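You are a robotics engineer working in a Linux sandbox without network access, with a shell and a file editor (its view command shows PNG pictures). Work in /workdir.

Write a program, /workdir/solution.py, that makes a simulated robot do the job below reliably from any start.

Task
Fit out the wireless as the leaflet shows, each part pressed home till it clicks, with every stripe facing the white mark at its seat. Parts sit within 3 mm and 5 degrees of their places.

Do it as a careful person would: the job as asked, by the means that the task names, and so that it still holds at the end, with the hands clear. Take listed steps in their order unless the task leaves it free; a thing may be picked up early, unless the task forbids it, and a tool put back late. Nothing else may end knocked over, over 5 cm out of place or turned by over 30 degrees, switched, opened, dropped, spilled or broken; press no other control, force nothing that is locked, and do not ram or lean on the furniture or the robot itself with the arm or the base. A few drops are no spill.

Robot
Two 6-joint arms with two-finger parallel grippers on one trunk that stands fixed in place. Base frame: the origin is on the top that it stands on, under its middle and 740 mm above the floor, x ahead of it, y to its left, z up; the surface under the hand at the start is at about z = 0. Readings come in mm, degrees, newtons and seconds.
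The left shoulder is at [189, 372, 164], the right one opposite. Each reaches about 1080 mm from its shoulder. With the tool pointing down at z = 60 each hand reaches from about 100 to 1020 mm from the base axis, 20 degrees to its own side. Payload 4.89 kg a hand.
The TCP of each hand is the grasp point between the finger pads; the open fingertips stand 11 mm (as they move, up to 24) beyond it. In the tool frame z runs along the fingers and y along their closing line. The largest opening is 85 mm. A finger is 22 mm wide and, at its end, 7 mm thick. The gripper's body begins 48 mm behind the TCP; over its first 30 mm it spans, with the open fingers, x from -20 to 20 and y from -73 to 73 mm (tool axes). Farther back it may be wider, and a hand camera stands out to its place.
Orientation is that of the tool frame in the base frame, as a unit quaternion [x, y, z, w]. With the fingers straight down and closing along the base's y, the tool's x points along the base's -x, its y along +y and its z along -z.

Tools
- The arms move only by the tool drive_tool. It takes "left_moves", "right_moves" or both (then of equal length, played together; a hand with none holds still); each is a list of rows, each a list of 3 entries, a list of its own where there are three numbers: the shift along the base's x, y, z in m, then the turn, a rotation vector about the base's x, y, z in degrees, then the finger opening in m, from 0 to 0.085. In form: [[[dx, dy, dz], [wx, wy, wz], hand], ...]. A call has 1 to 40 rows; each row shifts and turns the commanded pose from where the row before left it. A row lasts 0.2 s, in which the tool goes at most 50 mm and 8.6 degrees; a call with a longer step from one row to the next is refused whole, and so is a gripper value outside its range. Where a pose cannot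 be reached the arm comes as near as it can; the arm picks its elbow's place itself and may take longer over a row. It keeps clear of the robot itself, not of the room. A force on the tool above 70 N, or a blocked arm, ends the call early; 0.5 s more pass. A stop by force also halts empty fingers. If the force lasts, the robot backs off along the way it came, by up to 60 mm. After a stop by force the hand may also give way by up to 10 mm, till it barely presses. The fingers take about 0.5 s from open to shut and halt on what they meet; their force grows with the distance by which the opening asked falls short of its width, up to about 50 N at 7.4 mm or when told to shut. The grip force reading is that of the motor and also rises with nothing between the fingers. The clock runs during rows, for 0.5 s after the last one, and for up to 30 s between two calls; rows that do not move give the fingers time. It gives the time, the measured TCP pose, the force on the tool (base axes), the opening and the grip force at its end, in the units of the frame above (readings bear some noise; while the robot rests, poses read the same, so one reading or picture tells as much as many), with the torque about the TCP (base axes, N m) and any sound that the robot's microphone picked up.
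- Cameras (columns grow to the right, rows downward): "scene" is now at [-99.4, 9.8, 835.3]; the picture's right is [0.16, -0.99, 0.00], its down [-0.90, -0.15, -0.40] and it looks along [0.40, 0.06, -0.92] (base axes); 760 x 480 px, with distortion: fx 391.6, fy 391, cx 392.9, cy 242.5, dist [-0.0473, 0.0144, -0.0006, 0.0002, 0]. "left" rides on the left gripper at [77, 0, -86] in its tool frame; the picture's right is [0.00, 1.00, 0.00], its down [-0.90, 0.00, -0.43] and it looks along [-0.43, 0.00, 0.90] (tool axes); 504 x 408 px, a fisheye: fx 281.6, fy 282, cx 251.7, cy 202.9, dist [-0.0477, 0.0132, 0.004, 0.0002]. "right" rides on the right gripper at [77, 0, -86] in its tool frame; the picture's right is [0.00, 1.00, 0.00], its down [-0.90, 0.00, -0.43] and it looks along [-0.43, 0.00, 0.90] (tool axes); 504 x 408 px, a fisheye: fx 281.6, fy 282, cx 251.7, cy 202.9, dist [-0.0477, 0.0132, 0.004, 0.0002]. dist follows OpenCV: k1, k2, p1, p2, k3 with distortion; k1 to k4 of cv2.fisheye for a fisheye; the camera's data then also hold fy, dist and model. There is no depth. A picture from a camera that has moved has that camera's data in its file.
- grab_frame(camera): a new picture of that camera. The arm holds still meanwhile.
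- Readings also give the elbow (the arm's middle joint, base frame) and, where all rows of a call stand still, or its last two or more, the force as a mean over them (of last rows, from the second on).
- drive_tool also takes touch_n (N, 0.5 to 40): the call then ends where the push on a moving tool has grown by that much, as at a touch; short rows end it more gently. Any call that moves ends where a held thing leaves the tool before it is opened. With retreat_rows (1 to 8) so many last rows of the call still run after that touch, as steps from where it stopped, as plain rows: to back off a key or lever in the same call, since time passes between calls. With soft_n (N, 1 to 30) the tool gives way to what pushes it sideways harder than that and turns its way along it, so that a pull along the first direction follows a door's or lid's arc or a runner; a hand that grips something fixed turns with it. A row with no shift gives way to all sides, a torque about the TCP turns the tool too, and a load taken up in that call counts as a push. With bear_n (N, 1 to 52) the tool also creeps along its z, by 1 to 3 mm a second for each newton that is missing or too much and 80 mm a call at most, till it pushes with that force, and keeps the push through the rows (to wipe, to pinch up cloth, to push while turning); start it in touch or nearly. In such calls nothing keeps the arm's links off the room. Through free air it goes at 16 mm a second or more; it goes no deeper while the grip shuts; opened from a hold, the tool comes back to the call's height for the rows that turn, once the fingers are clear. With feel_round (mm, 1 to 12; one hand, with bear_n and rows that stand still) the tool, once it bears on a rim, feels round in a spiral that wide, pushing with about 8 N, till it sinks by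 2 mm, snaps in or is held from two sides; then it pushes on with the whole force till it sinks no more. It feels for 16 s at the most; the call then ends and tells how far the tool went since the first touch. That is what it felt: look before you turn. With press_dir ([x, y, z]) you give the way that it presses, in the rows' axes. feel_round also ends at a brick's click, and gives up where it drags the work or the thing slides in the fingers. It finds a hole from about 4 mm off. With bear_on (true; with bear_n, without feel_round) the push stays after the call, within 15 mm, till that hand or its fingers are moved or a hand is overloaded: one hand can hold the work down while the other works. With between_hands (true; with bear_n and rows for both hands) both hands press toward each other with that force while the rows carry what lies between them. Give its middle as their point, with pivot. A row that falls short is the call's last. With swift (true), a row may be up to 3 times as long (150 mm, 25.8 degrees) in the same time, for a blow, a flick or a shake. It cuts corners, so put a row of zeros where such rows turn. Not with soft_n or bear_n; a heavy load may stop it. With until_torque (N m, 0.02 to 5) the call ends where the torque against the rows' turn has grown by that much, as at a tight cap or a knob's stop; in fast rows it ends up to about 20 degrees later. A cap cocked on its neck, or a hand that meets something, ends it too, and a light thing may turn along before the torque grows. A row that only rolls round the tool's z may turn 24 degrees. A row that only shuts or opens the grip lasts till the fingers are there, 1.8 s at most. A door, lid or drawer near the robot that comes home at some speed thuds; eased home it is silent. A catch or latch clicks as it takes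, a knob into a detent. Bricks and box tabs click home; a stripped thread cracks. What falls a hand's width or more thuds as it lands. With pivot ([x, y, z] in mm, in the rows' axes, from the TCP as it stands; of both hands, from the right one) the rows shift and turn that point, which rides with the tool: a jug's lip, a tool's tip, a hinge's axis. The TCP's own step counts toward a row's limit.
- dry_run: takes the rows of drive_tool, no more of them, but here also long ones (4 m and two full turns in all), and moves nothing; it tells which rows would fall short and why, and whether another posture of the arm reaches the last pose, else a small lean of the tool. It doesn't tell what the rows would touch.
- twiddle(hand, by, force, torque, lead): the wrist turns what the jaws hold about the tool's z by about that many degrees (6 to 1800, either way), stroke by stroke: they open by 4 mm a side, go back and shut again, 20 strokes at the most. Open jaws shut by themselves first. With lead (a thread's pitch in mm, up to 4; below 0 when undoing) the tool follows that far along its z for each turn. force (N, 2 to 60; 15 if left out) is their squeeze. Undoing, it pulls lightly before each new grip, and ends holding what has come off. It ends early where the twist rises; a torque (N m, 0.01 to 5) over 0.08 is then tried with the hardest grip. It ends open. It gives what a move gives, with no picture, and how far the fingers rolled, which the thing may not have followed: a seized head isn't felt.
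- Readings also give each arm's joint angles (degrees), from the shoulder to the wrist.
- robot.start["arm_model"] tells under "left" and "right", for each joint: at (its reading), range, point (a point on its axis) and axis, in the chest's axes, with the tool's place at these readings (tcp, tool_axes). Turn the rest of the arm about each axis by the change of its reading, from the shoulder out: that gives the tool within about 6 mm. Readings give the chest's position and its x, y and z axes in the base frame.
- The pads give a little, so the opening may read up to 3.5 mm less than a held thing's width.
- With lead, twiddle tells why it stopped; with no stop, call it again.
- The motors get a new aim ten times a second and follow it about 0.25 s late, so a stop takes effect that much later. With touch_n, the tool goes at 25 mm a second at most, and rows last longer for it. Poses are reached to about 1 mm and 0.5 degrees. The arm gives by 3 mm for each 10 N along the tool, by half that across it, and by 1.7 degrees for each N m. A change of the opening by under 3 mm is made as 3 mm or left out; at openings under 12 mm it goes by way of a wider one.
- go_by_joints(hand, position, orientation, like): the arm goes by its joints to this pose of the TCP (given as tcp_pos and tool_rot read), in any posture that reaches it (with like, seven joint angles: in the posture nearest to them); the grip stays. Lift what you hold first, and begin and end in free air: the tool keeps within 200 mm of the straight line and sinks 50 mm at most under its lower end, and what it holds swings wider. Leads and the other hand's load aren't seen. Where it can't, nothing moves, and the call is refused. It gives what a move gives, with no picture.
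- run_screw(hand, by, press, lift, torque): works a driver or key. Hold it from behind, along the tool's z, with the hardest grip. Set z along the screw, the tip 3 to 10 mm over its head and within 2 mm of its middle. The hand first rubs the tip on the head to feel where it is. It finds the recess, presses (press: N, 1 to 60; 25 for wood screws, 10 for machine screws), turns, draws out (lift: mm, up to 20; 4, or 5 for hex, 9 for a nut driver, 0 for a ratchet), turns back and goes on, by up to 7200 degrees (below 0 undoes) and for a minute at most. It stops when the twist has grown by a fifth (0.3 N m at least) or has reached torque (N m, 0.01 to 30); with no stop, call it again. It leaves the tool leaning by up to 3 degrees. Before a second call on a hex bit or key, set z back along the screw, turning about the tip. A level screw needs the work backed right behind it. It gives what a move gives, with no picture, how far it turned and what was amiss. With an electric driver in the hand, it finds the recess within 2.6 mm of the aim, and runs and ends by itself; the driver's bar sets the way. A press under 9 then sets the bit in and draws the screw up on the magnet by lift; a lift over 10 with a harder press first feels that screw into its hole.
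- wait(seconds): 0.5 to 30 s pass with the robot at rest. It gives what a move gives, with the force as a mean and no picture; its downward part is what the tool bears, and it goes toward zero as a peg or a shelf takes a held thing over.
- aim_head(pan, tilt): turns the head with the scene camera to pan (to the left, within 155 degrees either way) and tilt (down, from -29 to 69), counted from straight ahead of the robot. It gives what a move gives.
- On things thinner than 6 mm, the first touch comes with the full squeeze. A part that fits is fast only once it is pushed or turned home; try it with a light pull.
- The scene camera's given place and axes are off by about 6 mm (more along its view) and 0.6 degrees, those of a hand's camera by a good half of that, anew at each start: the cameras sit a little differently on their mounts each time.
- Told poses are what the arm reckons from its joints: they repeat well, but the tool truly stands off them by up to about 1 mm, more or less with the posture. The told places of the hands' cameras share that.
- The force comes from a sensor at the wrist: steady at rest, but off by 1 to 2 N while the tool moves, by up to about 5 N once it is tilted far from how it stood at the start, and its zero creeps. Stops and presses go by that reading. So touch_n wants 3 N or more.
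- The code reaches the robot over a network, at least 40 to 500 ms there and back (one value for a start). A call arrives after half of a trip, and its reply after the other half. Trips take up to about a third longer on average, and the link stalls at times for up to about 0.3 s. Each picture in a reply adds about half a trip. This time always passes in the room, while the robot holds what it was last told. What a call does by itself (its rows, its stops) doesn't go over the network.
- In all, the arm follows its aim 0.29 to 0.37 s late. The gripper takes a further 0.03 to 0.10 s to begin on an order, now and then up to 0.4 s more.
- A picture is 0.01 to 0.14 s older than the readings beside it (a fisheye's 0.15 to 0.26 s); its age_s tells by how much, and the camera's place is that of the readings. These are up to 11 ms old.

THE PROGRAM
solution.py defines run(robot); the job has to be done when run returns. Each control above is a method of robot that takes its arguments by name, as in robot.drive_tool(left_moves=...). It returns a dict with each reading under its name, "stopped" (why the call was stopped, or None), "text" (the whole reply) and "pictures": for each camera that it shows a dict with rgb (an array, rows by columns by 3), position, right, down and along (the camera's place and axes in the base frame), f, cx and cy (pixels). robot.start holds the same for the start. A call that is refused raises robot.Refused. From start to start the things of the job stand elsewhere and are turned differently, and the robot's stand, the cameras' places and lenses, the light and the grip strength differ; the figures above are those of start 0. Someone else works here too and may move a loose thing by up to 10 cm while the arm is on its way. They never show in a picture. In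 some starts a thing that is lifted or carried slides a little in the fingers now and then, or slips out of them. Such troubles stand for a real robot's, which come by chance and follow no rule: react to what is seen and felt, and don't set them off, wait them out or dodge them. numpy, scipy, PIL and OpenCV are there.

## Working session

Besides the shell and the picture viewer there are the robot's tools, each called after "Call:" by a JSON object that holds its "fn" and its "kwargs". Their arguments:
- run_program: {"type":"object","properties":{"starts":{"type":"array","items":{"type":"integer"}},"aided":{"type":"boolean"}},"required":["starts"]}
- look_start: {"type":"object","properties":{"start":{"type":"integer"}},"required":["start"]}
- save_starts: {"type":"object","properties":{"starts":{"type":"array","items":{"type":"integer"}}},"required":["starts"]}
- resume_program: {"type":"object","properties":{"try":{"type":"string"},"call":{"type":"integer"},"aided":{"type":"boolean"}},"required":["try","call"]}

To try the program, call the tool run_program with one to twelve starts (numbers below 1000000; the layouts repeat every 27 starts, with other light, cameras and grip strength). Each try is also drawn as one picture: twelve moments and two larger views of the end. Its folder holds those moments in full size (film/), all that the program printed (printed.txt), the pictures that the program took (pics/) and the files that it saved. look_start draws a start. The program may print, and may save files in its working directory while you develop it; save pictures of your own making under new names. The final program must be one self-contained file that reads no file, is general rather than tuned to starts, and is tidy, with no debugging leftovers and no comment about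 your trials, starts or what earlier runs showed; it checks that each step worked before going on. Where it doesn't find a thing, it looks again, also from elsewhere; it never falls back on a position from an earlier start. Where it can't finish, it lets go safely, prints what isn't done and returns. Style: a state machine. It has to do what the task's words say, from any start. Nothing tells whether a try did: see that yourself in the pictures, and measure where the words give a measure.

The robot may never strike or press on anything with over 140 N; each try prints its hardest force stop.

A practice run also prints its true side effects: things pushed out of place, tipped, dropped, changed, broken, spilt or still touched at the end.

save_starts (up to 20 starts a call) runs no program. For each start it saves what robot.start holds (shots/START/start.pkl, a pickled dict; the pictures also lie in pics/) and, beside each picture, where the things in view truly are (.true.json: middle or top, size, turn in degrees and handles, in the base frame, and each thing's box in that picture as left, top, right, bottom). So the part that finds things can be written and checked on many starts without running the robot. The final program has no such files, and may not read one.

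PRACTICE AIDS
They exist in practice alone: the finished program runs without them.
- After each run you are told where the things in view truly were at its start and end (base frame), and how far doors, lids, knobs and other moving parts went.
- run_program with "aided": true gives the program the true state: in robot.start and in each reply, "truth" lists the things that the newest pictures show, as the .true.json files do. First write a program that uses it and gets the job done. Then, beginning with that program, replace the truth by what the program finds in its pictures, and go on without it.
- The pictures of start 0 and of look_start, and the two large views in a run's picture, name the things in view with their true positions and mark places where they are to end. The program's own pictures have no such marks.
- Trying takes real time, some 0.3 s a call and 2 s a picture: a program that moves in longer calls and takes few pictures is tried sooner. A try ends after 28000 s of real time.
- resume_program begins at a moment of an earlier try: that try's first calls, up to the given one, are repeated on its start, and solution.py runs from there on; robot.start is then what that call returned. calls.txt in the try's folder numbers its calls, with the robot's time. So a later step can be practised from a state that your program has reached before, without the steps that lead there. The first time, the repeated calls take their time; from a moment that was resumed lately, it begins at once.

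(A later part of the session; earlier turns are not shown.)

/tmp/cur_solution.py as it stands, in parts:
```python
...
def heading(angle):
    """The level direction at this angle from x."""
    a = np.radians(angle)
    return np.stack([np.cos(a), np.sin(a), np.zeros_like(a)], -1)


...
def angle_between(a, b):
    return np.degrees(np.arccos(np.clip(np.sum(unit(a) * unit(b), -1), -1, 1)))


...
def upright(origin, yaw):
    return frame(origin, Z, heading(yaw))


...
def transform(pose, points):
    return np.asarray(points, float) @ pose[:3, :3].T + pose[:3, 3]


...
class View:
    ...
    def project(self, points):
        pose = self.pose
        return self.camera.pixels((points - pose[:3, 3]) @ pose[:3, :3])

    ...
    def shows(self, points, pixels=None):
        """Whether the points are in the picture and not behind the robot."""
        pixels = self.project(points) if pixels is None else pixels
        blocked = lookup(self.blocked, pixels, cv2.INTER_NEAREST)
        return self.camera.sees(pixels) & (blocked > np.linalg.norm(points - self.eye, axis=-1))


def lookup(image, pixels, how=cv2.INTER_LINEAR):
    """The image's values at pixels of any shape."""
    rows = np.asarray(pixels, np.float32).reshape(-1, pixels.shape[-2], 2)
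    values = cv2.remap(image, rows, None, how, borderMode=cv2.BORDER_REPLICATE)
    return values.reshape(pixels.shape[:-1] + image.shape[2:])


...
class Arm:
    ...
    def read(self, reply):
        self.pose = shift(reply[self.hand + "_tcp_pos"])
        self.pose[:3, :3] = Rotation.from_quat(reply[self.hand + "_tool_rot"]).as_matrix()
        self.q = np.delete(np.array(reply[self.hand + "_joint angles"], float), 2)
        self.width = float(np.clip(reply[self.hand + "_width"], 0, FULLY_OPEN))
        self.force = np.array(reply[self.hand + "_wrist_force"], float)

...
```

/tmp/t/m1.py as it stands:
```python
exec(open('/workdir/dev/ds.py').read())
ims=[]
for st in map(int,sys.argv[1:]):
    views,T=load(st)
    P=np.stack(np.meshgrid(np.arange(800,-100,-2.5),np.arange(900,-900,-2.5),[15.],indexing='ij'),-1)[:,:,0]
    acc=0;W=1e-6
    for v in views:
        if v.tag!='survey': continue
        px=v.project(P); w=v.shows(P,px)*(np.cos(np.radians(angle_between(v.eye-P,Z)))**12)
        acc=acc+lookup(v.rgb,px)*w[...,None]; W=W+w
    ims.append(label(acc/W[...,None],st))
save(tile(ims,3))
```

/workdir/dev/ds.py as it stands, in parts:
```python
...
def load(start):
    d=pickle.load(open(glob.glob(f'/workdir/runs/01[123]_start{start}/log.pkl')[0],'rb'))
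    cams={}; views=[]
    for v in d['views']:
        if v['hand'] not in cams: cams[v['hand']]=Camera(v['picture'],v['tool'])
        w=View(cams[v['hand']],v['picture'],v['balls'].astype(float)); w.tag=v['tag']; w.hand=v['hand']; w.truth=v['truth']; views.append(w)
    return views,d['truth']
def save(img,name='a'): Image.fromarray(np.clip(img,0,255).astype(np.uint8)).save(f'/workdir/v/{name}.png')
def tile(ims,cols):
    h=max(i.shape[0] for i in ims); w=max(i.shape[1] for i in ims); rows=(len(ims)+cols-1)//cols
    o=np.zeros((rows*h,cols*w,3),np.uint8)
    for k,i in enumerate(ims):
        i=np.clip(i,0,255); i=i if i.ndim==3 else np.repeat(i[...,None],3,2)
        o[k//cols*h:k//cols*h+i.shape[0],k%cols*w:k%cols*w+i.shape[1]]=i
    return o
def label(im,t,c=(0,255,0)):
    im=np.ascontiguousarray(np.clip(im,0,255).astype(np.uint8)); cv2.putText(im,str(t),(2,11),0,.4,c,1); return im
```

View /workdir/v/a.png

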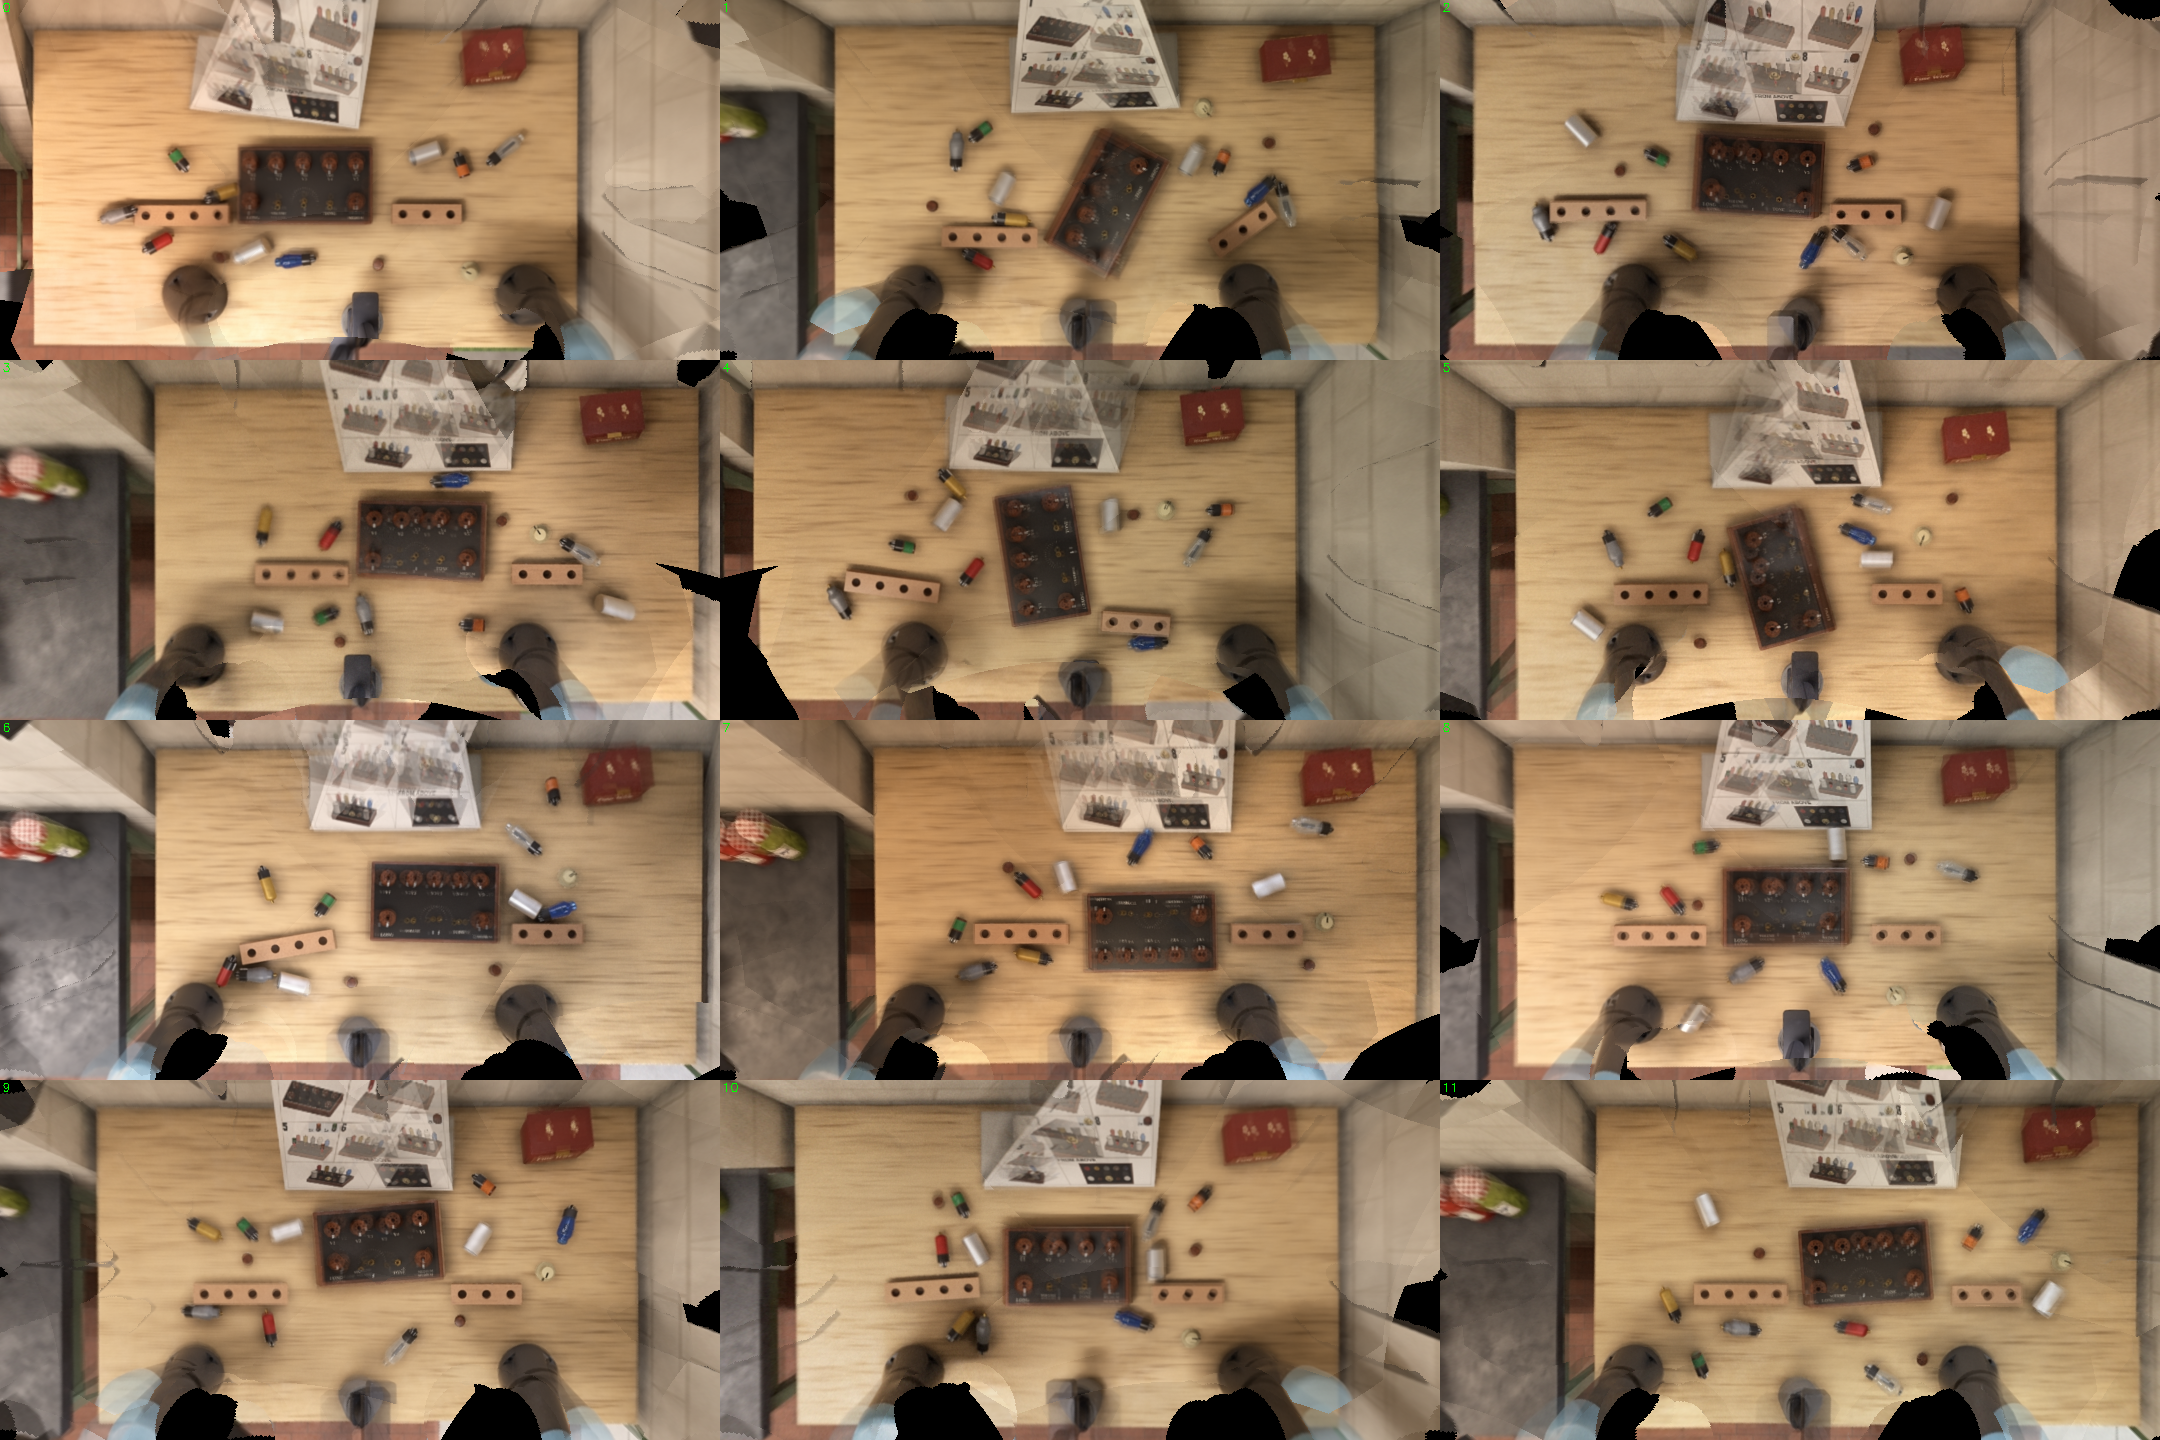

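```bash
cd /workdir && python3 /tmp/t/m1.py 12 13 14 15 16 17 18 19 20 21 22 23 24 25 26
```

```text
(no output)
```

View /workdir/v/a.png

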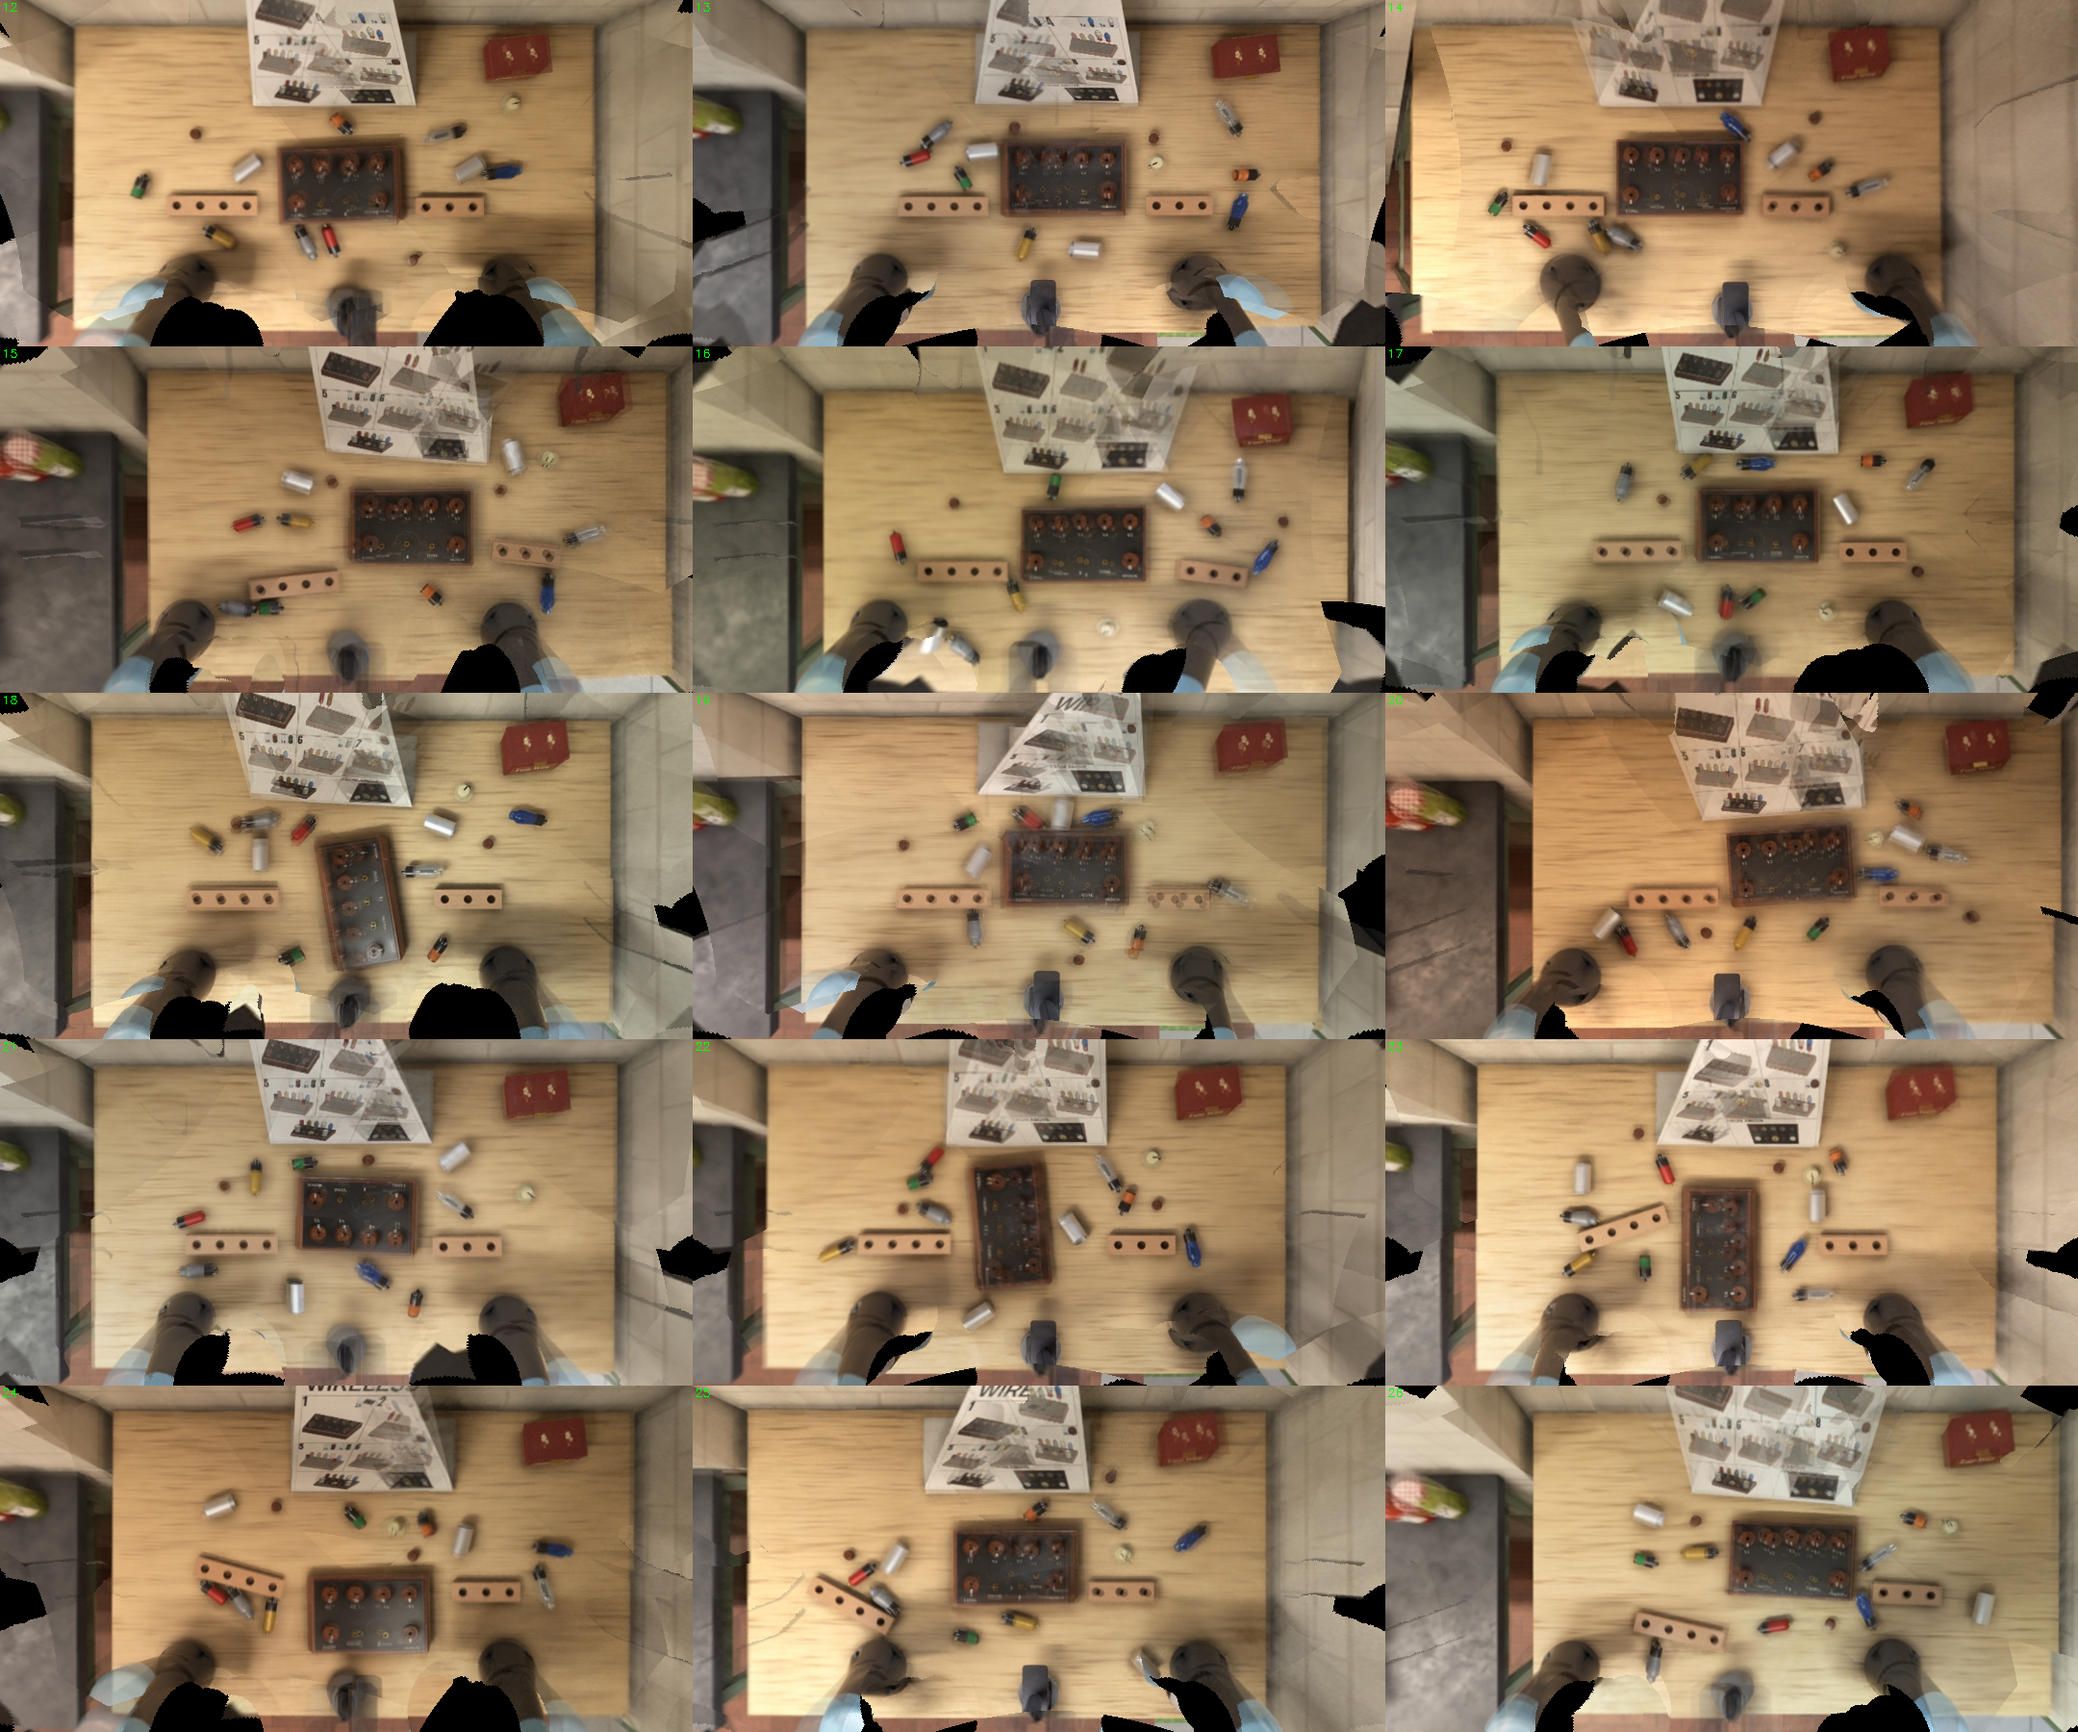

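```bash
cd /workdir && cat > /tmp/t/m2.py <<'EOF'
exec(open('/workdir/dev/ds.py').read())
rows={}
for st in range(0,27,2):
    views,T=load(st)
    for v in views:
        if not v.tag.startswith('close'): continue
        n=v.tag[6:]
        c=[t for t in T if t['name']==n]; t=min(c,key=lambda t:np.linalg.norm(v.project(np.array([t['centre']]))[0]-[252,135]))
        g=np.arange(-70,70,1.0); P=np.array(t['centre'])-g[:,None,None]*X-g[None,:,None]*Y
        rows.setdefault(n,{})[st]=lookup(v.rgb,v.project(P),cv2.INTER_CUBIC)
save(tile([label(r.get(st,np.zeros((140,140,3))),st) for n,r in sorted(rows.items()) for st in range(0,27,2)],14))
EOF
python3 /tmp/t/m2.py
```

```text
(no output)
```

View /workdir/v/a.png

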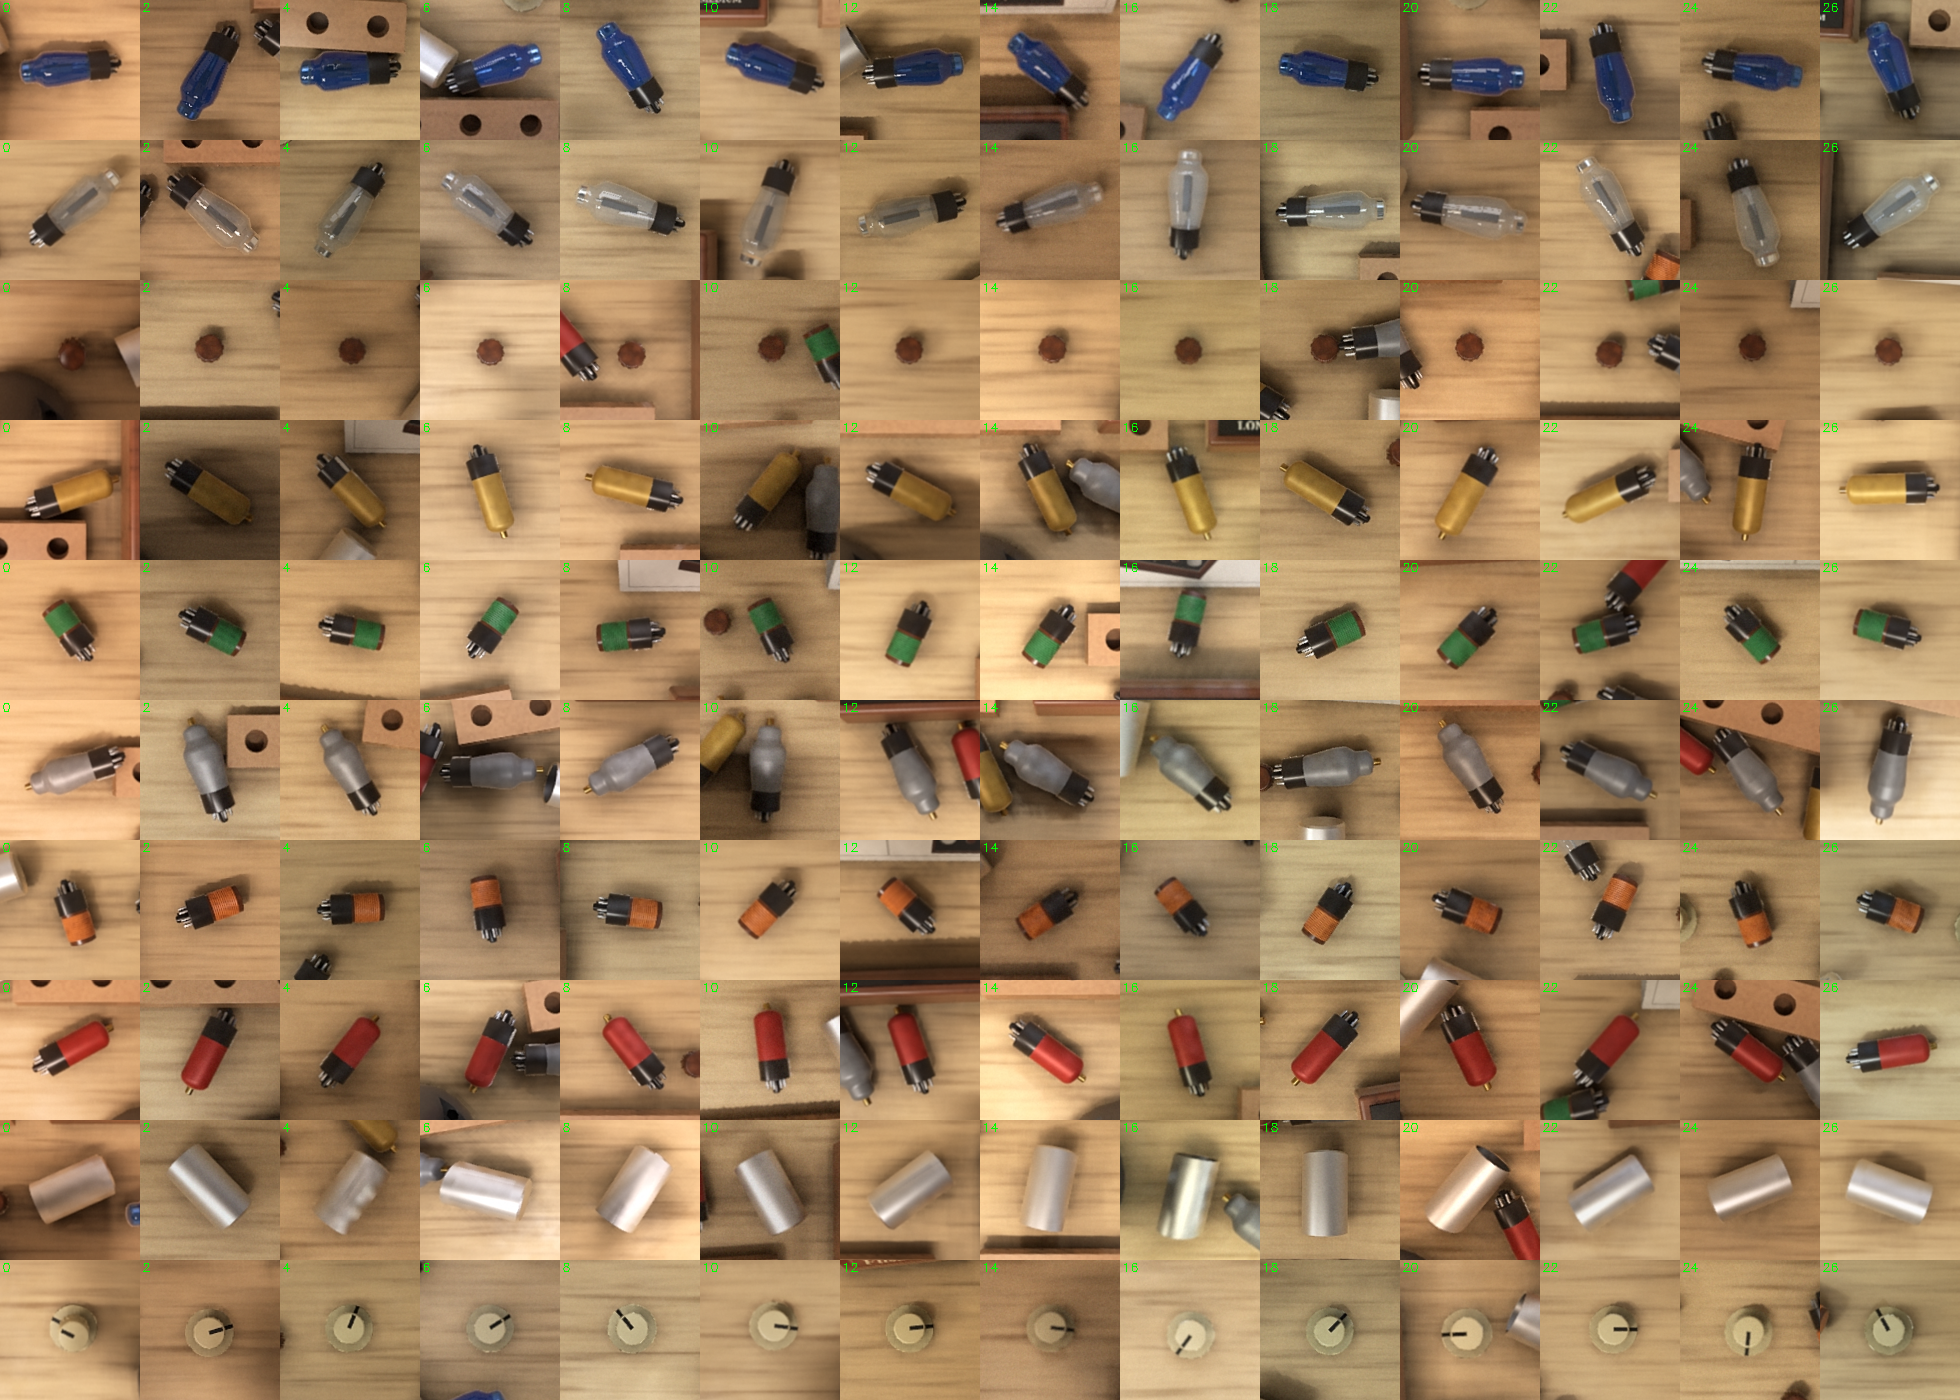

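```bash
cd /workdir && cat > /tmp/t/m3.py <<'EOF'
exec(open('/workdir/dev/ds.py').read())
def feats(rgb):
    l=np.log(rgb.astype(np.float32)+6); return np.stack([l.mean(-1),l[...,0]-l[...,1],l[...,2]-l[...,1]],-1)
S={};W=[]
for st in range(27):
    views,T=load(st)
    for v in views:
        f=feats(cv2.GaussianBlur(v.rgb,(0,0),.7))
        for t in v.truth:
            c=np.array(t['centre']); n=t['name']
            if angle_between(v.eye-c,Z)>45 or 'stall' in n or 'spares' in n: continue
            ring=c*[1,1,0]+heading(np.arange(0,360,6.))*(max(t['size'][:2] if t['tilt']<45 else t['size'])/2+25)
            ok=v.shows(ring)
            if ok.sum()<20: continue
            r=lookup(f,v.project(ring))[ok]; r=r[(r[:,1]>.05)&(r[:,1]<.45)&(r[:,2]<-.2)&(r[:,2]>-.8)]
            if len(r)<10: continue
            w=np.median(r,0); W.append(w)
            pts={n:c[None]+heading(np.arange(0,360,45.))*6}
            if 'rack' in n: pts={'rack':transform(upright(c,t['yaw']),[[x,y,11] for x in(-60,-20,20,60) for y in(-18,18)]),'hole':transform(upright(c,t['yaw']),[[0 if 'short' in n else 27.5,0,11]]*2)}
            if 'coil' in n:
                p=c+heading(np.arange(0,360,20.))*16; g=lookup(f,v.project(p)); k=np.argmin(g[:,1]) if 'green' in n else np.argmax(g[:,1]); pts={n:p[[k,k]],'base':np.array([c-(p[k]-c)*.5]*2)}
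            if 'dial' in n: pts={n:c+Z*10+heading(np.arange(0,360,30.))*9,'skirt':c-Z*7+heading(np.arange(0,360,30.))*20}
            if 'case' in n: C=upright(c*[1,1,0],t['yaw']); pts={'plate':transform(C,[[x,0,50] for x in(-90,-30,30,90)]),'socket':transform(C,[[x+13,50,65] for x in(-120,-60,0,60,120)])}
            if 'leaflet' in n: pts={n:transform(upright(c*[1,1,0],t['yaw']),[[x,-92,8] for x in(-190,-100,0,100,190)])}
            for k,p in pts.items():
                if v.shows(p).all(): S.setdefault(k,[]).append(np.median(lookup(f,v.project(p)),0)-w)
np.set_printoptions(precision=2,suppress=True)
print('wood',np.percentile(W,[1,10,50,90,99],0).T)
for k,s in S.items(): s=np.array(s); print(f'{k:16s}',len(s),*np.percentile(s,[5,50,95],0).T)
EOF
python3 /tmp/t/m3.py
```

```text
Traceback (most recent call last):
  File "/tmp/t/m3.py", line 12, in <module>
    ring=c*[1,1,0]+heading(np.arange(0,360,6.))*(max(t['size'][:2] if t['tilt']<45 else t['size'])/2+25)
                                                                      ~^^^^^^^^
KeyError: 'tilt'
```

```bash
cd /workdir && sed -i "s/c=np.array(t\['centre'\]); n=t\['name'\]/n=t['name']\n            if 'tilt' not in t: continue\n            c=np.array(t['centre'])/" /tmp/t/m3.py && python3 /tmp/t/m3.py; python3 - <<'EOF'
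import pickle,glob
d=pickle.load(open(glob.glob('/workdir/runs/011_start1/log.pkl')[0],'rb'))
for t in d['truth']:
    if any(k in t['name'] for k in('coffer','rack','leaflet','dial','knob')): print(t)
EOF
```

```text
wood [[ 4.5   4.77  4.96  5.14  5.27]
 [ 0.11  0.15  0.2   0.26  0.3 ]
 [-0.4  -0.37 -0.32 -0.27 -0.24]]
red valve        273 [-0.96 -0.7  -0.4 ] [0.56 0.78 0.91] [0.11 0.17 0.21]
gold valve       276 [-0.63 -0.31 -0.08] [0.01 0.05 0.1 ] [-0.44 -0.35 -0.23]
grey valve       206 [-0.51 -0.16  0.08] [-0.2  -0.15 -0.1 ] [0.22 0.27 0.32]
green coil       268 [-1.06 -0.76 -0.55] [-0.84 -0.75 -0.45] [-0.28 -0.22 -0.1 ]
base             486 [-1.47 -1.1  -0.28] [-0.16 -0.06  0.16] [-0.08  0.21  0.31]
fluted knob      508 [-1.04 -0.86 -0.38] [0.05 0.28 0.35] [-0.1  -0.01  0.21]
plate            275 [-1.18 -0.99 -0.41] [-0.15 -0.1  -0.06] [0.16 0.2  0.27]
socket           248 [-1.11 -0.68 -0.42] [0.11 0.27 0.33] [-0.1  -0.02  0.14]
clear valve      235 [-0.43 -0.17  0.04] [-0.17 -0.13 -0.08] [0.18 0.23 0.29]
orange coil      236 [-1.02 -0.61 -0.36] [0.31 0.43 0.48] [-0.46 -0.36 -0.14]
screening can    499 [-0.04  0.3   0.6 ] [-0.2  -0.16 -0.11] [0.21 0.28 0.33]
wireless leaflet 36 [0.23 0.36 0.66] [-0.15 -0.13 -0.07] [0.04 0.22 0.24]
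blue valve       244 [-0.96 -0.73 -0.3 ] [-0.55 -0.4  -0.28] [0.62 0.75 0.83]
tuning dial      208 [0.01 0.14 0.22] [-0.1  -0.09 -0.06] [0.03 0.05 0.08]
skirt            204 [-0.16 -0.06  0.05] [-0.09 -0.07 -0.04] [-0.01  0.02  0.05]
rack             330 [-0.17 -0.02  0.18] [-0.    0.07  0.1 ] [-0.01  0.02  0.11]
hole             443 [-2.06 -1.34 -0.73] [0.09 0.21 0.36] [-0.24 -0.09  0.06]
{'name': 'fluted knob', 'centre': [286.0, 371.0, 9.0], 'size': [26.0, 26.0, 18.0], 'yaw': -68.0, 'tilt': 0, 'foot_top_z': [0.0, 18.0]}
{'name': 'fluted knob', 'centre': [443.0, -473.0, 9.0], 'size': [26.0, 26.0, 18.0], 'yaw': -3.0, 'tilt': 0, 'foot_top_z': [0.0, 18.0]}
{'name': 'tuning dial', 'centre': [532.0, -309.0, 11.0], 'size': [48.0, 48.0, 21.0], 'yaw': -52.0, 'tilt': 0, 'foot_top_z': [0.0, 21.0]}
{'name': 'coffer lid', 'centre': [645.0, -525.0, 59.0], 'handles': [[595.0, -531.0, 59.0]], 'moves': 'turns', 'axis': [-0.11, 0.99, 0.0], 'pivot': [693.0, -519.0, 56.0], 'now': -0.0, 'shut_open': [0.0, 100.0]}
{'name': 'wireless leaflet', 'centre': [622.0, -36.0, 133.0], 'size': [420.0, 193.0, 265.0], 'yaw': -88.0, 'tilt': 0, 'foot_top_z': [0.0, 265.0]}
{'name': 'spares coffer', 'centre': [646.0, -525.0, 28.0], 'size': [140.0, 90.0, 55.0], 'yaw': -84.0, 'tilt': 0, 'foot_top_z': [0.0, 55.0]}
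{'name': 'long valve rack', 'centre': [208.0, 226.0, 11.0], 'size': [235.0, 50.0, 22.0], 'yaw': -90.0, 'tilt': 0, 'foot_top_z': [0.0, 22.0]}
{'name': 'short valve rack', 'centre': [227.0, -404.0, 11.0], 'size': [175.0, 50.0, 22.0], 'yaw': -54.0, 'tilt': 0, 'foot_top_z': [0.0, 22.0]}
```

```bash
cd /workdir && cat > /tmp/t/m4.py <<'EOF'
exec(open('/workdir/dev/ds.py').read())
ims=[]
for st in (0,3,7,16):
    views,T=load(st); t=[t for t in T if 'case' in t['name']][0]; C=upright([*t['centre'][:2],0],t['yaw'])
    v=[v for v in views if v.tag=='case'][st%6]
    P=np.stack(np.meshgrid(np.arange(-175,175,.4),np.arange(110,-110,-.4),[65. if st<5 else 50.]),-1)[:,:,0]
    ims.append(lookup(v.rgb,v.project(transform(C,P)),cv2.INTER_CUBIC))
save(tile(ims,2))
EOF
python3 /tmp/t/m4.py
```

```text
(no output)
```

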